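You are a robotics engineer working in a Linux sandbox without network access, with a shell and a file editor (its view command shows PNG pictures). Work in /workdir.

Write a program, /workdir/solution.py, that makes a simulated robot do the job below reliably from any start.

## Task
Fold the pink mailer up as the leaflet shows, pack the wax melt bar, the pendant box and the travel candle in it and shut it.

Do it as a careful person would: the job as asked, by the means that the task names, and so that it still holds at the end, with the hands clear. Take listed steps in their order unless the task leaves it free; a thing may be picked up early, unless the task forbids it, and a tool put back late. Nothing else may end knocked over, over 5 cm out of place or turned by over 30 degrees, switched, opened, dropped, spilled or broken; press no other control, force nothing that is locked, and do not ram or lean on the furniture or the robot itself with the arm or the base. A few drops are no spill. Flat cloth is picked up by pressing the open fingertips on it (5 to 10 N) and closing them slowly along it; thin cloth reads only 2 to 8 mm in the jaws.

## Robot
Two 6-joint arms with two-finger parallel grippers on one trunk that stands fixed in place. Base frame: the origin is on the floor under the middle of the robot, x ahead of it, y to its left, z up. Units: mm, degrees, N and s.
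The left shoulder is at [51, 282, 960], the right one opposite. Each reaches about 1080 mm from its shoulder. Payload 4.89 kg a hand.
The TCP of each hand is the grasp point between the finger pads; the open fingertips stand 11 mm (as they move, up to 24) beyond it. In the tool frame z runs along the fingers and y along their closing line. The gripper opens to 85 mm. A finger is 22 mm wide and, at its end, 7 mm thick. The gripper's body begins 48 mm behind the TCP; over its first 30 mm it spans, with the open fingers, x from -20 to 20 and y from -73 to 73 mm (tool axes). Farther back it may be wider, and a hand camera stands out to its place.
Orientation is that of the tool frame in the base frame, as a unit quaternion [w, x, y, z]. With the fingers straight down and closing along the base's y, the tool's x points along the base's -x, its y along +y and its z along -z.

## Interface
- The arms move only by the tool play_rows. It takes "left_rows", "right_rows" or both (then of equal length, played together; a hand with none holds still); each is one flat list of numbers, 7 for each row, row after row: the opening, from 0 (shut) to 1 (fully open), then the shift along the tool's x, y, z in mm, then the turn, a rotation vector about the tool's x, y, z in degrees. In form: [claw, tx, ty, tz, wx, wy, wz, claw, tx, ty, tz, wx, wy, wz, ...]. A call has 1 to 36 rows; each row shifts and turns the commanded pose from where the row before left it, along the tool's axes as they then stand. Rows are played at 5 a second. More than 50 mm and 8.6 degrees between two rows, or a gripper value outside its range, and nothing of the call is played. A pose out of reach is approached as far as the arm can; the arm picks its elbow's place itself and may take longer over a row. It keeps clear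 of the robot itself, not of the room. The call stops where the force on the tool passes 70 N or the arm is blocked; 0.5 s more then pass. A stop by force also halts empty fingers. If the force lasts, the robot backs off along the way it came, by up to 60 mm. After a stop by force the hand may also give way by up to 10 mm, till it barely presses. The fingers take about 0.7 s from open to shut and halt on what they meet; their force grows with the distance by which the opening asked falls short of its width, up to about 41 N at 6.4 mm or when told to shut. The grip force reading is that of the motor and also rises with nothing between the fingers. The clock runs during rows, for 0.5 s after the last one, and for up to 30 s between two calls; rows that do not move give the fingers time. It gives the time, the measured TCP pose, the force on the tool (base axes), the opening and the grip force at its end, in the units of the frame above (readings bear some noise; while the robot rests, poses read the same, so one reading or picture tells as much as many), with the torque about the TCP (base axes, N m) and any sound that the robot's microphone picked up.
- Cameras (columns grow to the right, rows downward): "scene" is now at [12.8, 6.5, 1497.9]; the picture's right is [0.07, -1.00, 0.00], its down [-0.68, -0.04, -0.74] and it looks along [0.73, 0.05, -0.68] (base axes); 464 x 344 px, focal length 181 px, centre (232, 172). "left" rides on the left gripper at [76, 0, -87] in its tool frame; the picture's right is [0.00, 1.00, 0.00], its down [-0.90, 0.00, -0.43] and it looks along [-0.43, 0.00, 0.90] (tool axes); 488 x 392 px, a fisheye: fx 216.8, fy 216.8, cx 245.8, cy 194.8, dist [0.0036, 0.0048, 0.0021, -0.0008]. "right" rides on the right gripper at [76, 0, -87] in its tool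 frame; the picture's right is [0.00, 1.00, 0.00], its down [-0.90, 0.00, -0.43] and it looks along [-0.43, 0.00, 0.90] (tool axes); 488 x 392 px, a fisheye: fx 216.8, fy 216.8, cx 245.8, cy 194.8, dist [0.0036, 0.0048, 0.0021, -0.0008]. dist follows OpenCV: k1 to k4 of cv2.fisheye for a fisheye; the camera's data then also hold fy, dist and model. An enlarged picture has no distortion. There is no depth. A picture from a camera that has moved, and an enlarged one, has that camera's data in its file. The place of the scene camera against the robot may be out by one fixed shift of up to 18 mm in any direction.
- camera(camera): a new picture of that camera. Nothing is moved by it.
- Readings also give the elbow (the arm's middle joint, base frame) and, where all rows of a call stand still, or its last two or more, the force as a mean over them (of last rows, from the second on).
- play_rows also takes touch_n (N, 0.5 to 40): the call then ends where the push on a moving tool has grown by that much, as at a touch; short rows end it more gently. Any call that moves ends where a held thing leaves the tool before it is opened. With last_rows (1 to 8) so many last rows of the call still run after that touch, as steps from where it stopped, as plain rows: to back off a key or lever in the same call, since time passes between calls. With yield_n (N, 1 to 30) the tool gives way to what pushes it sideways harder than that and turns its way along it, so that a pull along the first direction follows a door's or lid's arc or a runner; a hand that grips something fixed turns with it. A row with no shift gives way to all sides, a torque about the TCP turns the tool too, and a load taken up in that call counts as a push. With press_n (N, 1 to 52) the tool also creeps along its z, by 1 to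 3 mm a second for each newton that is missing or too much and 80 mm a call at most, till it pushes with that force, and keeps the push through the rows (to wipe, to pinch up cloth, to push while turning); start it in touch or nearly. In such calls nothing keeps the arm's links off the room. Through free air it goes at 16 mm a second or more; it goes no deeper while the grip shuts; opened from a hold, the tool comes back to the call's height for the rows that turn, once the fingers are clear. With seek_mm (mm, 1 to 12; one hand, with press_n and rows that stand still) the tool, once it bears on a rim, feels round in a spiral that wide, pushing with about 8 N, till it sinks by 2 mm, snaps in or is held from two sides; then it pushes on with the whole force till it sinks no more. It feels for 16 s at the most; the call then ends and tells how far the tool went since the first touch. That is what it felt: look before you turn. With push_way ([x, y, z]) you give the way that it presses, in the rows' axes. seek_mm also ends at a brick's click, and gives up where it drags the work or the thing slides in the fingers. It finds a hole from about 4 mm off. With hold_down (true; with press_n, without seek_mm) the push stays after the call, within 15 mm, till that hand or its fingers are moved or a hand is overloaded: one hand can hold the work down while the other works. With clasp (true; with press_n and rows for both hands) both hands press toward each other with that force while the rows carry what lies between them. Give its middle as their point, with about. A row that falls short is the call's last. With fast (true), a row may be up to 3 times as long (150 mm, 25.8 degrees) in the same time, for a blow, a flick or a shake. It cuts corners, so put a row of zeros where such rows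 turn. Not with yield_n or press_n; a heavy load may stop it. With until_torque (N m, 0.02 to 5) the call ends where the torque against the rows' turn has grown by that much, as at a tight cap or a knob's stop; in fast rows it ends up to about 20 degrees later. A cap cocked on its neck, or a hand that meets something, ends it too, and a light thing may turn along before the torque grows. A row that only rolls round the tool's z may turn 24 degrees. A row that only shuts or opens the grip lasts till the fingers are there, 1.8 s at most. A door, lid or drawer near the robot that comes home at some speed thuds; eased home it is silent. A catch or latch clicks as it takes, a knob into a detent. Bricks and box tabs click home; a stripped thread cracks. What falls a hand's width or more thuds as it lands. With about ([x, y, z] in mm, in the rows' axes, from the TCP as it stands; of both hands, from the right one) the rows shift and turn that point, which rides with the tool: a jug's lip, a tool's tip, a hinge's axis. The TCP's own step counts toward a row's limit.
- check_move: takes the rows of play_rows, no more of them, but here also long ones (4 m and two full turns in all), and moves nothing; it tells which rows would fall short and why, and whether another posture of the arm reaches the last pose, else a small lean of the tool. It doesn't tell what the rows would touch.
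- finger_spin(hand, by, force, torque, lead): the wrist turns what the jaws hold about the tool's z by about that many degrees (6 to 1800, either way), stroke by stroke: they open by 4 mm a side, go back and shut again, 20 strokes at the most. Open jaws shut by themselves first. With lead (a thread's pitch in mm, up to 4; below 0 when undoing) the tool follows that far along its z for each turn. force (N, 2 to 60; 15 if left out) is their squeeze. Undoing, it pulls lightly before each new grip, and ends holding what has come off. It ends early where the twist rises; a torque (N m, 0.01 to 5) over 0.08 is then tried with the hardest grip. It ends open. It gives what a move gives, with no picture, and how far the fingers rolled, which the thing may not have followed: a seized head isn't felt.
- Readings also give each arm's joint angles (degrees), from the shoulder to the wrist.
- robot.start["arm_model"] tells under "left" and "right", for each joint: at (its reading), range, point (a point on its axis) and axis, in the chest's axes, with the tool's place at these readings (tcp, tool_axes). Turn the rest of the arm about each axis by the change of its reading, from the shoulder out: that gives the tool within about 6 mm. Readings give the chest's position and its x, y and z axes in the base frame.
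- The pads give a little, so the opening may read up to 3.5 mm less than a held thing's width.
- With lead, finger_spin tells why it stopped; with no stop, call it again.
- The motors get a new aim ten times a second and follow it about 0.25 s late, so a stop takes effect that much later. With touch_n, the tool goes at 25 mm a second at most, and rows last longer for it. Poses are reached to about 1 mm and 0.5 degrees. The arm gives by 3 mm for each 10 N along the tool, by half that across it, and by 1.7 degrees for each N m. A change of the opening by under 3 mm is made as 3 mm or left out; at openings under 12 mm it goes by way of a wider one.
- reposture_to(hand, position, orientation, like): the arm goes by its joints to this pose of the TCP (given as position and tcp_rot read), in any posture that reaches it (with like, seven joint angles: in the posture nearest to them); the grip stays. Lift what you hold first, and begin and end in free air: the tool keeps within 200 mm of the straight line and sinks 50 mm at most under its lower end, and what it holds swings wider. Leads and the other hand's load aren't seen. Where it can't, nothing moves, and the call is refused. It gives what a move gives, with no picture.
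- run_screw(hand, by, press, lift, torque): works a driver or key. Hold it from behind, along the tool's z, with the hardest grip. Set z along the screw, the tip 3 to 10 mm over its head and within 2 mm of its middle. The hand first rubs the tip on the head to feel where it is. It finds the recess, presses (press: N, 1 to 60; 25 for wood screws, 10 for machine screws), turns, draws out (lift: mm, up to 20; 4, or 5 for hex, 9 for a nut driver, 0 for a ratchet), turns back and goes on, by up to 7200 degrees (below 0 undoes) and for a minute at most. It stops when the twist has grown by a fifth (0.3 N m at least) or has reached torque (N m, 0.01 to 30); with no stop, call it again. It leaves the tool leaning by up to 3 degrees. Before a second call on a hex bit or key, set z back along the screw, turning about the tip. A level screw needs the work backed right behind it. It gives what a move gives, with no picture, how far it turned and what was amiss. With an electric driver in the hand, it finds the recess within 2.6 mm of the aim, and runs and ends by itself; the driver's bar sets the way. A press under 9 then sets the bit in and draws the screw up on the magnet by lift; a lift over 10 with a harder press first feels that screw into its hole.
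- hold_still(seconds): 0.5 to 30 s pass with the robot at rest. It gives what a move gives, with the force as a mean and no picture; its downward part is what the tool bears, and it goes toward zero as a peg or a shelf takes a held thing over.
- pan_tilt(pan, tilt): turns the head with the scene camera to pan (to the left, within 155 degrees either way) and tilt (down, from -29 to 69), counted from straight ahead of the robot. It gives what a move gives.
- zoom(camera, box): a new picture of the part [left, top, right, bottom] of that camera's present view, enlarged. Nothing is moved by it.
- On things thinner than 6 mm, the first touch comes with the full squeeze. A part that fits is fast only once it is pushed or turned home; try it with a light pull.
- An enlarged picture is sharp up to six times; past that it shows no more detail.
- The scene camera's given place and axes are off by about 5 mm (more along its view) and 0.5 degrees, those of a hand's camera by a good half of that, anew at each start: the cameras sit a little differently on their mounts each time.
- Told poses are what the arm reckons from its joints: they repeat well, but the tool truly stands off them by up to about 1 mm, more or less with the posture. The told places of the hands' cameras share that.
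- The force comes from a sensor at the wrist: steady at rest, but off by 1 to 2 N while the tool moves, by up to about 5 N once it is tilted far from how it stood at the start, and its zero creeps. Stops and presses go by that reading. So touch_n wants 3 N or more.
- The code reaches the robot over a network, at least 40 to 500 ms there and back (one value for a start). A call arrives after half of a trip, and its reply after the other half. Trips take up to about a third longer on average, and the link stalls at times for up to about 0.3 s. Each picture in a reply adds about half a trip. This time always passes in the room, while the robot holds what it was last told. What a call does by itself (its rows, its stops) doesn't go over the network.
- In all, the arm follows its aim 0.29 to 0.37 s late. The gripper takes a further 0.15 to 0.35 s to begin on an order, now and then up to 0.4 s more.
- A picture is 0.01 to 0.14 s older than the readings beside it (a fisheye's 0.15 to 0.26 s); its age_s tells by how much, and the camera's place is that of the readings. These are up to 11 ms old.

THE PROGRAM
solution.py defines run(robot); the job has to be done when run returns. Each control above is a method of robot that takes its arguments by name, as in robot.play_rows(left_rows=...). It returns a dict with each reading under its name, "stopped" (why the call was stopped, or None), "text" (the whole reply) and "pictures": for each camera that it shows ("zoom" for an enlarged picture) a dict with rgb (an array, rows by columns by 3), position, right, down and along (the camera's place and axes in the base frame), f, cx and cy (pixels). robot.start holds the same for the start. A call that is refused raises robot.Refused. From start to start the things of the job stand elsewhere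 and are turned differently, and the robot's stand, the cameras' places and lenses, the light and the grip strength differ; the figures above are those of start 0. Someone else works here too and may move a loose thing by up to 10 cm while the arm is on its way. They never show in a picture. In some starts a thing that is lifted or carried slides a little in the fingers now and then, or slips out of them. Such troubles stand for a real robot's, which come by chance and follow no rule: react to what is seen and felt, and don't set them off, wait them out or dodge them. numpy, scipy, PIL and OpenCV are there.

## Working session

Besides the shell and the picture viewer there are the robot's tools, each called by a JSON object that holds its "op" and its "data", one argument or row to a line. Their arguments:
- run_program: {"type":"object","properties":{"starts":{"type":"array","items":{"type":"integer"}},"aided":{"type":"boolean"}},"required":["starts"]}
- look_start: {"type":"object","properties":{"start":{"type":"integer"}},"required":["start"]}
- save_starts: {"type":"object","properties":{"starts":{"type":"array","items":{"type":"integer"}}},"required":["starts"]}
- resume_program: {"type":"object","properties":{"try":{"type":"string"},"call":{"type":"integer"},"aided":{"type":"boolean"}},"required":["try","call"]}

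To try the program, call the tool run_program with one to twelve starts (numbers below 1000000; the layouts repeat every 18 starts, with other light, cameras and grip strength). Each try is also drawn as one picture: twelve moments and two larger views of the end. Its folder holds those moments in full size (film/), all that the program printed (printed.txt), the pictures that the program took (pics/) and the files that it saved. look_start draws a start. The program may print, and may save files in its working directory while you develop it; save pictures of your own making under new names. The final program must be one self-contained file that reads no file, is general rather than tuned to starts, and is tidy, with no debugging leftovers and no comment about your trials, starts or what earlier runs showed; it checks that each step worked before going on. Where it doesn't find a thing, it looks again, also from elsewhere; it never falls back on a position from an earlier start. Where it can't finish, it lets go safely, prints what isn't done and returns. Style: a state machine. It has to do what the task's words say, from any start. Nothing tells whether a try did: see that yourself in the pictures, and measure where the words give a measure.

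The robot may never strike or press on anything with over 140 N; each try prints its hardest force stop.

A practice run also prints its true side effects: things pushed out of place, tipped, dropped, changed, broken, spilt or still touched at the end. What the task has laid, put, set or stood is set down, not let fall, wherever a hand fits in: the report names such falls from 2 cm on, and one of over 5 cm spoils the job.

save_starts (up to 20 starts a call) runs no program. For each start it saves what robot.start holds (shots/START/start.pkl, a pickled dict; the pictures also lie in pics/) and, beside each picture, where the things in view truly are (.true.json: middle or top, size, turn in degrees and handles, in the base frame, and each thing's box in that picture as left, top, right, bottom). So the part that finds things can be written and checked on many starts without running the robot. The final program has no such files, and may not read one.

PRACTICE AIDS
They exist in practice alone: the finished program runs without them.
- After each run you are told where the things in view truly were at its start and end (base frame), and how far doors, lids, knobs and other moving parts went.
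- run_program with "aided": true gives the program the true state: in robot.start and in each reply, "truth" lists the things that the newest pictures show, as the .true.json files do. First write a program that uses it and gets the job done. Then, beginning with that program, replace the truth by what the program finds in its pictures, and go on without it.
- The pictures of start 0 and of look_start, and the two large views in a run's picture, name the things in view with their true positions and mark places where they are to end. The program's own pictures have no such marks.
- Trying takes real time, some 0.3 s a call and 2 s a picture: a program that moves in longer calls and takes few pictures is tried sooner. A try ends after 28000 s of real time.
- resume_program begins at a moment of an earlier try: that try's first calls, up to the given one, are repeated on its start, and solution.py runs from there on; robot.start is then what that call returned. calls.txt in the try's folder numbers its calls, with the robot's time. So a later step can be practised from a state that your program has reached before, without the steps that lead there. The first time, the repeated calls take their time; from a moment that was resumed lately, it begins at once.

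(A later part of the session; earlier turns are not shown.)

```bash
cd /workdir && ls && wc -l src/*.py solution.py && cmp solution.py solution_055.py && ls runs | tail -15
```

```text
__pycache__
dev
pics
runs
shots
solution.py
solution_050.py
solution_055.py
src
src_040
src_041
src_043
src_047
src_050
src_055
start0
view
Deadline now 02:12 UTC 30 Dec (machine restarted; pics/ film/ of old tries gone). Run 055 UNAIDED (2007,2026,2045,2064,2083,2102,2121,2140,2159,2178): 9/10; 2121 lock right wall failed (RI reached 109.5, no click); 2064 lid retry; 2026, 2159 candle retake
   178 src/a_geometry.py
   237 src/b_vision.py
    33 src/c_items.py
   302 src/d_arm.py
   666 src/e_job.py
  1416 solution.py
  2832 total
051_start1312
051_start1331
052_start1179
053_start1179
054_start1179
055_start2007
055_start2026
055_start2045
055_start2064
055_start2083
055_start2102
055_start2121
055_start2140
055_start2159
055_start2178
```

```bash
cd /workdir && cat src/e_job.py
```

```text
# ---------------------------------------------------------------------------------------------
# The job: each step gives True if it worked, False to be tried again, or a step to go back to
# ---------------------------------------------------------------------------------------------

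RIGHT_SHOULDER = np.array([51.0, -282.0, 960.0])
FOLDING_BAND = (150.0, 245.0)  # the base's y, where both arms reach all folds
PACKING_Y = 170.0
TRAY_FLOOR = 4.0
HOVER = 90.0
CLEARANCE = 12.0  # between a thing and each open finger
ENTRY = -8.0  # the v at which the right hand passes the left one's body
ROOM = 73.5  # how far to each side things may lie and leave room for the lid's wings
FIND, SHUT_LID = "find the blank", "shut the lid"


class Job:
    def __init__(self, robot):
        self.arms = {side: Arm(robot, side) for side in (LEFT, RIGHT)}
        self.left, self.right = self.arms[LEFT], self.arms[RIGHT]
        self.box = None  # the mailer's frame
        self.folds = {}
        self.calibrated = False
        self.edge_view = None  # shows the table's front edge
        self.goal = None  # where the blank is to lie for folding
        self.pinching = None  # the side whose hand pinches the front wall
        self.lean = 0.0  # of the right hand, about its closing line, with what it carries
        self.places = {}  # of the things in the box, by name

    # -- finding the blank and drawing it to the table's edge --

    def spot_blank(self, view, regions):
        """Before the cameras are calibrated, the blank may look higher or lower than it lies."""
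        looks = mailer_looks({})
        frame, score = max((search(view, looks, CARD, region, 6.0, steps(-180, 175, 5))
                            for region in regions), key=lambda match: match[1])
        frame, share = align([view], frame, looks, 0 if self.calibrated else 30,
                             reaches=(12, 8, 5, 3, 2, 2))
        found = score > 0.35 and share > 0.55
        if found:
            self.box = frame
        return found

    def find_blank(self):
        heights = [self.goal.origin[2]] if self.goal else steps(600, 900, 20)
        regions = [(Frame([750, 100, height], 0), 300, 500) for height in heights]
        for arm, shift in ((self.left, (0, 0)), (self.right, (0, 0)), (self.left, (60, 120)),
                           (self.left, (40, -240)), (self.right, (100, -100))):
            if self.spot_blank(arm.look(BASE, arm.aim.shifted(*shift).opened(1)), regions):
                return True
        return False

    def find_edge(self):
        """The camera stays over the table, so that it sees the top's edge and not the front."""
        for u, v in () if self.goal else ((-10, 0), (20, 130), (20, -130)):
            self.edge_view = self.left.look(Frame(self.box.origin, 0), tips_at(u, v, 260, DOWN, 1))
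            if not self.spot_blank(self.edge_view, [(self.box, 200, 200)]):
                return FIND
            # The blank is drawn away from the tray, if sideways at all.
            if self.choose_goal(np.clip(self.box.origin[1] + 20, *FOLDING_BAND)):
                break
        return self.goal is not None

    def choose_goal(self, y):
        """The front wall is to overhang the table's edge."""
        edge, strength = find_table_edge(self.edge_view, self.box.origin[2])
        found = strength > 0.22
        if found:
            self.goal = edge.shifted(62, y - edge.origin[1])
        return found

    def draw_blank(self, tolerance):
        """The open fingertips press on the blank and slide it."""
        left = self.left
        for drawn in range(6):
            view = left.look(self.box, tips_at(15, 0, 200, DOWN, 1))
            if not self.spot_blank(view, [(self.box, 200, 200)]):
                return FIND
            u, v, _ = self.goal.to_local(self.box.origin)
            askew = wrap(self.goal.yaw - self.box.yaw)
            if (drawn or self.calibrated) and max(abs(u), abs(v) / 3, 1.5 * abs(askew)) < tolerance:
                return True
            left.move(self.box, tips_at(15, 0, 50, DOWN, 1), tips_at(15, 0, 25, DOWN, 1))
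            if not left.lower(45, 4, pace=2):
                return FIND
            left.stay(3, press_n=10)
            height = left.tips(BASE)[2] - CARD
            self.box, self.goal = self.box.at_height(height), self.goal.at_height(height)
            # The blank turns only while it slides, and then lags: a short way is made longer.
            shift = self.goal.origin - self.box.origin
            detour = 30 * Y * (np.linalg.norm(shift) < 50)
            halfway = Frame(self.box.origin + shift / 2 + detour, self.box.yaw + 0.7 * askew)
            beyond = Frame(self.goal.origin + 0.04 * shift, self.box.yaw + 1.25 * askew)
            held = left.here(self.box)
            left.move(BASE, halfway.pose_to_base(held), beyond.pose_to_base(held),
                      pace=8, turn_pace=2, press_n=10)
            left.move(BASE, left.aim.shifted(z=25))
            self.box = self.goal
        return False

    def calibrate(self):
        """Views of the blank from all round tell how the hand cameras sit and how they tint."""
        box, views = self.box.at_height(self.goal.origin[2]), []
        for side, arm in self.arms.items():
            views += [arm.look(box, overhead(side, roll)) for roll in (90, 10, -70)]
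            arm.move(box, parked(side).shifted(v=side * 60))
        box, share = align(views, box, mailer_looks({}), 0, [self.left.mount, self.right.mount])
        self.calibrated = share > 0.6
        if not self.calibrated:
            self.left.mount[:] = self.right.mount[:] = 0
            return FIND
        self.left.cast *= views[0].colour_cast()
        self.right.cast *= views[3].colour_cast()
        self.box = box
        self.choose_goal(self.goal.origin[1])
        return True

    # -- folding --

    def inspect(self, side):
        """Look down on the mailer and bring its frame up to date.

        With the walls up, one view tells little about v: there only a clear shift counts."""
        view = self.arms[side].look(self.box, overhead(side))
        frame, share = align([view], self.box, mailer_looks(self.folds))
        aside = frame.to_local(self.box.origin)[1]
        if share > 0.4:
            self.box = frame.shifted(v=aside) if "front" in self.folds and abs(aside) < 7 else frame
        return view

    def measure_fold(self, side, name):
        view = self.inspect(side)
        self.folds[name], _ = fold_angle(view, self.box, self.folds, name)
        return self.folds[name]

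    def slide_box(self, frame):
        """The hand that pinches the front wall slides the box."""
        arm = self.arms[self.pinching]
        arm.move(frame, arm.here(self.box), pace=6, turn_pace=1)
        self.box = frame

    def square_to_edge(self):
        """The side walls are to overhang the table's edge far enough for a finger."""
        square = self.goal.shifted(-45, self.goal.to_local(self.box.origin)[1])
        if abs(square.to_local(self.box.origin)[0]) > 3 or abs(wrap(square.yaw - self.box.yaw)) > 1.5:
            self.slide_box(square)

    def fold_back_wall(self):
        """Pressed on its overhang, the blank tips up so that the left finger gets under its far end."""
        left, right, box = self.left, self.right, self.box
        under = back_stroke(11)
        left.move(box, under.shifted(v=90, z=110), under.shifted(v=70))
        right.move(box, tips_at(-170, -150, 200, tool_axes(30), 0.6), flat_hold(-135, 55).shifted(v=-30),
                   flat_hold(-108, 6))
        right.move(box, flat_hold(-108, -12), pace=1.5)
        left.move(box, under, pace=15)
        right.move(box, flat_hold(-108, 6), pace=2)
        right.move(box, flat_hold(-100, 25), flat_hold(-27, 30), pace=10)
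        right.move(box, flat_hold(-27, 3), pace=3)
        right.hold_down(25)
        left.move(box, *map(back_stroke, steps(11, 170, 2)))
        left.wait(SETTING_TIME)
        left.move(box, *map(back_stroke, steps(168, 111, 3)))
        left.move(box, back_stroke(111).shifted(u=40), pace=5)
        left.move(box, tips_at(95, 180, 85, tool_axes(50, 70, -15)), parked(LEFT))
        right.move(box, flat_hold(-27, 18), pace=5)
        right.move(box, flat_hold(-177, 48).shifted(v=-55))
        self.folds = {"back": 95, "lid": LID_AT_REST, **both("back ear", -40)}
        if self.measure_fold(LEFT, "back") > 80:
            return True
        if self.folds["back"] > 20:
            return False
        self.folds = {}
        return FIND

    def fold_front_wall(self):
        """The right hand turns the wall up, keeps it, and draws the side walls over the table's edge."""
        right, box = self.right, self.box
        self.left.move(box, parked(LEFT))
        angle = self.folds.get("front", 0)
        first, upright = front_pinch(RIGHT, angle).opened(0.4), front_pinch(RIGHT)
        right.move(box, first.backed(70))
        right.move(box, first, pace=12)
        right.grip(0)
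        if right.holds_card():
            swing = [front_pinch(RIGHT, each) for each in steps(angle, 90, 3)]
            right.move(box, *swing, upright.shifted(z=4))
            right.lower(9, 4, pace=0.6)
            landed = box.pose_to_local(right.measured()).point[2]
            right.move(box, upright.shifted(z=landed + 0.7 - upright.point[2]), pace=5)
            self.folds["front"], self.pinching = 90, RIGHT
            self.square_to_edge()
        if right.holds_card():
            self.inspect(LEFT)
            return True
        self.pinching = None
        right.grip(0.4)
        right.move(BASE, right.aim.backed(70), pace=12)
        self.measure_fold(LEFT, "front")
        return False

    def take_over(self, side):
        """This side's hand pinches the front wall, and the other lets it go."""
        arm, pinch = self.arms[side], front_pinch(side)
        arm.move(self.box, parked(side), pinch.backed(110).opened(0.3))
        arm.move(self.box, pinch.opened(0.3), pace=15)
        arm.grip(0)
        if not arm.holds_card():
            self.unpinch(side)
            self.inspect(side)
            return False
        self.unpinch(-side)
        self.pinching = side
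        return True

    def unpinch(self, side):
        arm = self.arms[side]
        arm.grip(0.3)
        arm.move(BASE, arm.aim.backed(110), pace=15)
        arm.move(self.box, parked(side))

    def fold_front_ear(self, side):
        arm, box = self.arms[side], self.box
        first = front_ear_stroke(side, -20)
        arm.move(box, first.shifted(z=170), first.shifted(z=90))
        arm.move(box, first, pace=15)
        arm.move(box, *(front_ear_stroke(side, angle) for angle in steps(-20, 156, 5)))
        arm.wait(SETTING_TIME)
        arm.move(box, *(front_ear_stroke(side, angle) for angle in steps(156, 80, 7)))
        arm.move(box, front_ear_stroke(side, 80).shifted(v=side * 15, z=100), pace=12)
        self.folds["front ear", side] = 92
        return self.measure_fold(side, ("front ear", side)) > 72

    def fold_back_ear(self, side):
        arm, box = self.arms[side], self.box
        first = back_ear_stroke(side, -70)
        arm.move(box, parked(side), first.shifted(-20, side * 110, 90), first.backed(55))
        arm.move(box, first, pace=15)
        arm.move(box, *(back_ear_stroke(side, angle) for angle in steps(-70, 163, 5)))
        arm.wait(SETTING_TIME)
        arm.move(box, *(back_ear_stroke(side, angle, 14) for angle in steps(163, 80, 7.5)))
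        arm.move(box, back_ear_stroke(side, 80, 14).shifted(v=side * 15, z=100), pace=12)
        self.folds.update({"back": 88, ("back ear", side): 94})
        return self.measure_fold(side, ("back ear", side)) > 72

    def roll_side_wall(self, side):
        self.square_to_edge()
        arm, box = self.arms[side], self.box
        # A push on the back ear's top sets the back wall square; else the ear jams under the roll.
        over_ear = tips_at(14, side * 87.5, 74, tool_axes(12))
        arm.move(box, over_ear.shifted(-20, side * 15, 110), over_ear.shifted(z=30), over_ear)
        arm.lower(16, 8, pace=1)
        arm.move(box, over_ear.shifted(z=10), pace=5)
        # Up from under the overhang, over the ears, and down inside.
        under = side_stroke(side, 0).shifted(z=-16)
        arm.move(box, over_ear.shifted(-20, side * 60, 70), under.shifted(-25, side * 70, 120),
                 under.shifted(-25, side * 50))
        arm.move(box, under, pace=12)
        arm.move(box, *(side_stroke(side, total) for total in steps(0, 140, 4)),
                 *(side_stroke(side, 140, opening) for opening in steps(0, 0.6, 0.05)))
        arm.move(box, *(side_stroke(side, total, 0.6) for total in steps(140, 225, 2.5)))
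        lies_flat = arm.look().shows_pink(box, [(-35, side * v, 0) for v in steps(170, 220, 10)]).all()
        if lies_flat:
            arm.move(BASE, arm.aim.shifted(z=120), pace=15)
            self.inspect(side)
        return not lies_flat

    def lock_side_wall(self, side):
        """A hard squeeze brings the tabs over their slots, a push on the top clicks them home."""
        arm, box = self.arms[side], self.box
        clicks = arm.clicks
        arm.move(box, *(side_squeeze(side, gap) for gap in (47, 43, 39, 35, 31, 28, 28)), pace=10)
        arm.move(box, *(side_squeeze(side, gap) for gap in (22, 16, 0, 0, 0, 0, 0)))
        for wiggle in (0, 4, -4, 4, -4):  # frees tabs that stick on the floor
            arm.move(box, *[side_squeeze(side, 0).shifted(wiggle, 0, abs(wiggle))] * 2)
            if arm.reading("finger_gap") < 12:
                # The jaws feel where the wall is. Both arms give way to a push between them.
                felt = arm.tips(box)[1] + 0.3 * arm.reading("contact_force") @ box.axes[:, 1]
                box = self.box = box.shifted(v=felt - side * WALL_MIDDLE)
                break
        arm.grip(0.3)
        over_wall = tips_at(0, side * WALL_MIDDLE, RIM + 6, tool_axes(10))
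        arm.move(box, over_wall.shifted(z=16).opened(0.3), pace=15)
        arm.move(box, over_wall.shifted(z=14), over_wall, pace=5)
        arm.stay(6, press_n=22)
        arm.move(BASE, arm.measured().shifted(z=35).opened(0), pace=15)
        if arm.clicks == clicks:
            astride = side_squeeze(side, 51)
            arm.move(box, astride.shifted(z=75), astride.shifted(z=60), pace=5)
            return False
        self.folds.update({(name, side): 90 for name in ("outer", "top", "inner")})
        self.inspect(side)
        return True

    # -- packing --

    def hold_rim(self, side):
        """The rim is narrow, so the hand first feels for the wall."""
        arm, touch, hold = self.arms[side], wall_touch(side), rim_hold(side)
        arm.move(self.box, parked(side), touch.shifted(0, side * 30, 70), touch.shifted(v=side * 12))
        if arm.move(self.box, touch.shifted(v=-side * 10), pace=1, touch_n=4):
            self.box = self.box.shifted(v=self.box.pose_to_local(arm.measured()).point[1] - touch.point[1])
< truncated lines 302-339 >
...em.length == item.width else wrap(place.yaw - bearing, 180)
        frame = Frame(place.origin, bearing + askew)
        further = 3 * turn(Z, -askew) @ X
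        opening = (item.width + 2 * CLEARANCE) / JAWS
        for lean in steps(0, 30, 1.5):
            around = touching(np.zeros(3), Z, tool_axes(lean, 180 - askew), opening)
            if self.right.reaches(frame, around.backed(HOVER).shifted(*further), around.shifted(*further)):
                break
        self.lean = lean * np.cos(np.radians(askew))
        return frame, around

    def spot_nearby(self, item, frame, around):
        return spot(self.right.look(frame, around.backed(HOVER)), item, (frame, 130, 130))

    def take(self, item):
        right = self.right
        place = self.find_item(item)
        for _ in range(3):
            if place is None:
                return False
            frame, around = self.plan_grasp(item, place)
            place = self.spot_nearby(item, frame, around)
            if place and np.linalg.norm(place.origin - frame.origin) < 15:
                break
        else:
            return False
        frame, around = self.plan_grasp(item, place)
        right.move(frame, around.backed(35), pace=20)
        if not right.move(frame, around.backed(5), pace=4, touch_n=6):
            right.lower(13, 3.5, pace=1.2)
        # The fingers stop on the tray, on the table beside it, on its rim, or on a thing.
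        stop = frame.pose_to_local(right.measured()).point[2] - around.point[2]
        if stop > 8.5:
            self.make_room(item, frame, around)
            return False
        grasp = gripping(item, 0, 0, max(min(stop, 0), stop + 0.8 - item.held_at), around.axes)
        right.move(frame, grasp.opened(around.opening))
        right.grip(grasp.opening)
        right.stay(2)
        right.carrying = right.holds(item.width)
        if right.carrying:
            right.move(BASE, right.aim.backed(34), pace=10)
        if not right.carrying:
            right.grip(around.opening)
            right.move(frame, around.backed(HOVER))
        return right.carrying

    def make_room(self, item, frame, around):
        """If the thing lies where it was aimed at, it is moved away from what stopped a finger."""
        right = self.right
        unloaded = right.reading("torque")
        right.stay(6, press_n=6)
        away = -np.sign((right.reading("torque") - unloaded) @ frame.axes[:, 0])
        place = self.spot_nearby(item, frame, around)
        if place and np.linalg.norm(place.origin - frame.origin) < 6:
            frame = Frame(place.origin, frame.yaw)
            if not self.push_from_gap(item, frame, around, away):
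                self.slide_by_top(item, frame, around, away)
            right.move(BASE, right.aim.backed(HOVER), pace=20)

    def push_from_gap(self, item, frame, around, away):
        """A fingertip feels for the gap beside the thing and pushes from there."""
        for clearance in (2, 0.5, 3.5, -1, 5):
            level_with_top = around.shifted(0, away * (CLEARANCE - clearance), item.height)
            self.right.move(frame, level_with_top.shifted(z=12), pace=20)
            in_gap = not self.right.move(frame, level_with_top.shifted(z=-5), pace=1.5, touch_n=3)
            if in_gap:
                self.right.move(frame, level_with_top.shifted(0, away * 22, -5), pace=3)
                return True
            self.right.move(frame, self.right.here(frame).shifted(z=8), pace=4)
        return False

    def slide_by_top(self, item, frame, around, away):
        """The press is light, or the tray would slide along."""
        right, on_top = self.right, touching(item.height * Z, Z, around.axes)
        right.move(frame, on_top.backed(50), on_top.backed(8), pace=20)
        right.lower(16, 3)
        right.stay(3, press_n=2)
        right.move(frame, right.here(frame).shifted(v=away * 20), pace=3, press_n=2)

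    def offset_in_hand(self, item, pose):
        """How far the thing sits off the middle of the grip along the fingers' width."""
        foot = self.box.shifted(*pose.backed(-tip_reach(pose.opening)).point).shifted(z=-item.held_at)
        place = spot(self.right.look(self.box, pose), item, (foot, 30, 5), least_share=0.15)
        return foot.to_local(place.origin)[0] if place else 0.0

    def lay_in(self, item):
        """The knuckles fit between the side walls only near the middle, so things are set down there."""
        right, box = self.right, self.box
        axes = tool_axes(self.lean)
        start = right.here(box)
        beside = gripping(item, 0, -230, 36, axes)
        right.move(box, start.shifted(v=min(0, -250 - start.point[1])), beside, pace=30)
        if right.carrying:
            u = 2.5 - self.offset_in_hand(item, beside)
            v = item.end * 16 if item.end else (self.inner_edge(BAR) + self.inner_edge(PENDANT)) / 2
            entry, rest = gripping(item, u, ENTRY, CARD, axes), gripping(item, u, v, CARD, axes)
            right.carrying = right.holds(item.width)
        if right.carrying:
            right.move(box, beside.shifted(v=30, z=52), entry.shifted(z=85), pace=25)
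        if right.carrying:
            way_down = entry.shifted(z=30), rest.shifted(z=24), rest.shifted(z=16)
            if not right.move(box, *way_down, pace=5, touch_n=6):
                right.lower(22, 3.5)
            if right.carrying and right.here(box).point[2] > rest.point[2] + 35:
                right.move(box, entry.shifted(z=85), beside.shifted(v=30, z=52), pace=15)
                return False
            right.carrying = False
            right.grip((item.width + 8) / JAWS)
            self.leave_box()
        else:
            right.move(BASE, right.aim.shifted(z=100))
        return self.seen_in_box(item) or f"take the {item.name}"

    def leave_box(self):
        right = self.right
        risen = right.here(self.box).shifted(z=22)
        centred = risen.shifted(v=ENTRY - risen.point[1])
        right.move(self.box, risen, centred, pace=10)
        right.move(self.box, centred.shifted(-10, 0, 70), centred.shifted(-10, -30, 130), pace=25)

    def seen_in_box(self, item):
        """Note where this thing and those before it lie in the box; tell whether it is there."""
        view = self.inspect(RIGHT)
        for other in ITEMS[:ITEMS.index(item) + 1]:
            place = spot(view, other, (self.box.shifted(z=CARD), 35, 70))
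            if place:
                self.places[other.name] = place
        return place is not None

    def inner_edge(self, item):
        """The v of the side that a thing in the box turns to the middle."""
        place = self.places[item.name]
        askew = np.radians(wrap(place.yaw - self.box.yaw, 180))
        return self.box.to_local(place.origin)[1] - item.end * item.width / 2 / np.cos(askew)

    def push_aside(self, item):
        right, axes = self.right, tool_axes(4)
        wanted, further = ROOM - item.width, 1.0
        for _ in range(3):
            box = self.box
            u = box.to_local(self.places[item.name].origin)[0]
            entry = tips_at(u, ENTRY, 40, axes)
            behind = tips_at(u, self.inner_edge(item) - item.end * (PAD + 5), 14.5, axes)
            right.move(box, entry.shifted(-10, -30, 120), entry.shifted(-10, 0, 60), entry,
                       behind.shifted(z=20), pace=25)
            right.move(box, behind, pace=4, touch_n=5)
            right.move(box, tips_at(u, item.end * (wanted + further - PAD), 14.5, axes), pace=3)
            right.move(box, right.here(box).shifted(v=-item.end * 4))
            self.leave_box()
            if not self.seen_in_box(item):
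                break
            short = wanted - item.end * self.inner_edge(item)
            if short < 1.5:
                return True
            further += min(short, 2.5)
        return False

    # -- shutting --

    def fold_wing(self, side):
        arm, box = self.arms[side], self.box
        first = wing_stroke(side, -25)
        arm.move(box, parked(side), first.shifted(-50, side * 90, 60), first.shifted(0, side * 60, 40))
        arm.move(box, first, pace=15)
        arm.move(box, *(wing_stroke(side, angle) for angle in steps(-25, 156, 5)))
        arm.wait(SETTING_TIME)
        arm.move(box, *(wing_stroke(side, angle) for angle in steps(156, 75, 7.5)))
        arm.move(box, wing_stroke(side, 75).shifted(-10, side * 50, 40), pace=15)
        self.folds["wing", side] = 92
        return self.measure_fold(side, ("wing", side)) > 72

    def change_rim_hand(self):
        if not self.hold_rim(RIGHT):
            self.release_rim(RIGHT)
            return False
        self.release_rim(LEFT)
        return True

    def fold_tuck(self):
        """As the flap is folded, the lid is bent back so that it comes to rest wide open."""
        left, box = self.left, self.box
        first = tuck_pinch(LID_AT_REST, 0).opened(0.6)
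        left.move(box, parked(LEFT).shifted(z=60), first.backed(55).shifted(-40, 80), first.backed(55))
        left.move(box, first, pace=15)
        left.grip(0)
        pinched = left.holds_card()
        if pinched:
            left.move(box, *map(tuck_pinch, np.linspace(LID_AT_REST, -25, 25), np.linspace(0, 118, 25)))
            left.wait(SETTING_TIME)
            left.move(box, *map(tuck_pinch, np.linspace(-25, -20, 11), np.linspace(118, 68, 11)))
            self.folds["tuck"] = 66
        left.grip(0.5)
        left.move(BASE, left.aim.backed(50), pace=15)
        return pinched

    def shut_lid(self):
        left, box = self.left, self.box
        angles = np.concatenate([steps(LID_AT_REST, 63, 2), steps(64, 78, 1)])
        stroke = [lid_stroke(angle) for angle in angles if angle > min(self.folds["lid"], 80) - 6]
        left.move(box, stroke[0].shifted(-20, 0, 45), stroke[0].shifted(z=15))
        left.move(box, *stroke)
        left.move(box, *map(lid_stroke, steps(78, 98, 1.5)), touch_n=20)
        left.wait(SETTING_TIME)
        left.move(BASE, left.aim.shifted(z=24), pace=3)
        left.move(box, lid_stroke(90).shifted(z=185), pace=15)
        return self.lid_is_shut()

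    def lid_is_shut(self):
        """Seen level with the rim, a lid that is not shut stands out above it."""
        level = tips_at(0, 200, 118, tool_axes(75, 90, -90))
        view = self.left.look(self.box, level.shifted(z=130), level)
        self.left.move(self.box, tips_at(-20, 180, 250, tool_axes(20, 90, -90), 0.5))
        angles = steps(-20, 86, 1)
        edge = [outer_face({"back": 90, "lid": angle}, "lid", LID_HINGE + 90, 80)[0] for angle in angles]
        self.folds["lid"] = min(angles[view.shows_pink(self.box, edge)], default=90)
        return self.folds["lid"] == 90

    def clear_hands(self):
        self.release_rim(RIGHT)
        self.right.wait(3)
        if self.lid_is_shut():
            return True
        self.hold_rim(RIGHT)
        return SHUT_LID

    def back_away(self, side):
        """After a stop by force, the hand makes room and looks at the mailer again."""
        arm = self.arms[side]
        arm.move(BASE, arm.aim.backed(60), arm.aim.backed(60).shifted(z=100), pace=10)
        if not arm.carrying:
            self.inspect(side)

    def let_go(self):
        """Set down what is carried, open the hands and draw them back."""
        for arm in self.arms.values():
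            with suppress(Blocked, arm.robot.Refused):
                if arm.carrying:
                    arm.lower(120, 4, pace=4)
                arm.carrying = False
                arm.grip(min(1.0, arm.measured().opening + 0.2))
                arm.move(BASE, arm.aim.backed(90), pace=10)


# ---------------------------------------------------------------------------------------------
# The state machine
# ---------------------------------------------------------------------------------------------

def state(name, action, *arguments):
    return State(name, action, arguments)


def side_wall_states(side):
    return [state(f"roll the {NAMES[side]} side wall over", Job.roll_side_wall, side),
            state(f"lock the {NAMES[side]} side wall", Job.lock_side_wall, side)]


def item_states(item):
    states = [state(f"take the {item.name}", Job.take, item),
              state(f"lay the {item.name} in", Job.lay_in, item)]
    return states + [state(f"push the {item.name} aside", Job.push_aside, item)] * bool(item.end)


State = namedtuple("State", "name action arguments")
STATES = [
    state(FIND, Job.find_blank),
    state("find the table's edge", Job.find_edge),
    state("draw the blank near", Job.draw_blank, 20),
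    state("calibrate the cameras", Job.calibrate),
    state("draw the blank to the table's edge", Job.draw_blank, 4),
    state("fold the back wall", Job.fold_back_wall),
    state("fold the front wall", Job.fold_front_wall),
    state("fold the left back ear", Job.fold_back_ear, LEFT),
    state("fold the left front ear", Job.fold_front_ear, LEFT),
    state("pass the front wall to the left hand", Job.take_over, LEFT),
    state("fold the right back ear", Job.fold_back_ear, RIGHT),
    state("fold the right front ear", Job.fold_front_ear, RIGHT),
    *side_wall_states(RIGHT),
    state("pass the front wall to the right hand", Job.take_over, RIGHT),
    *side_wall_states(LEFT),
    state("set the box on the table", Job.set_on_table),
    *(each for item in ITEMS for each in item_states(item)),
    state("fold the right wing", Job.fold_wing, RIGHT),
    state("pass the rim to the right hand", Job.change_rim_hand),
    state("fold the left wing", Job.fold_wing, LEFT),
    state("fold the tuck flap", Job.fold_tuck),
    state(SHUT_LID, Job.shut_lid),
    state("clear the hands", Job.clear_hands),
]
TRIES = 6


def work(job, state, blocked):
    """Do a step. One stop by force in it counts as a failed try; a second one ends the job."""
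    try:
        return state.action(job, *state.arguments)
    except Blocked as trouble:
        if state.name in blocked or trouble.side == job.pinching:
            raise
        print(f"Was stopped while trying to {state.name}: {trouble}")
        blocked.add(state.name)
        job.back_away(trouble.side)
        return False


def run(robot):
    job = Job(robot)
    names = [state.name for state in STATES]
    failures, blocked = Counter(), set()
    index = 0
    while index < len(STATES) and max(failures.values(), default=0) < TRIES:
        name = names[index]
        try:
            outcome = work(job, STATES[index], blocked)
        except (Blocked, robot.Refused) as trouble:
            print(f"Could not {name}: {trouble}")
            break
        if outcome and not isinstance(outcome, str):
            index += 1
        else:
            failures[name] += 1
            print(f"Did not manage to {name} (try {failures[name]}).")
            index = names.index(outcome or name)
    if index < len(STATES):
        job.let_go()
        print("Not done: " + "; ".join(names[index:]) + ".")
    else:
        print("The mailer is folded, packed and shut.")
```

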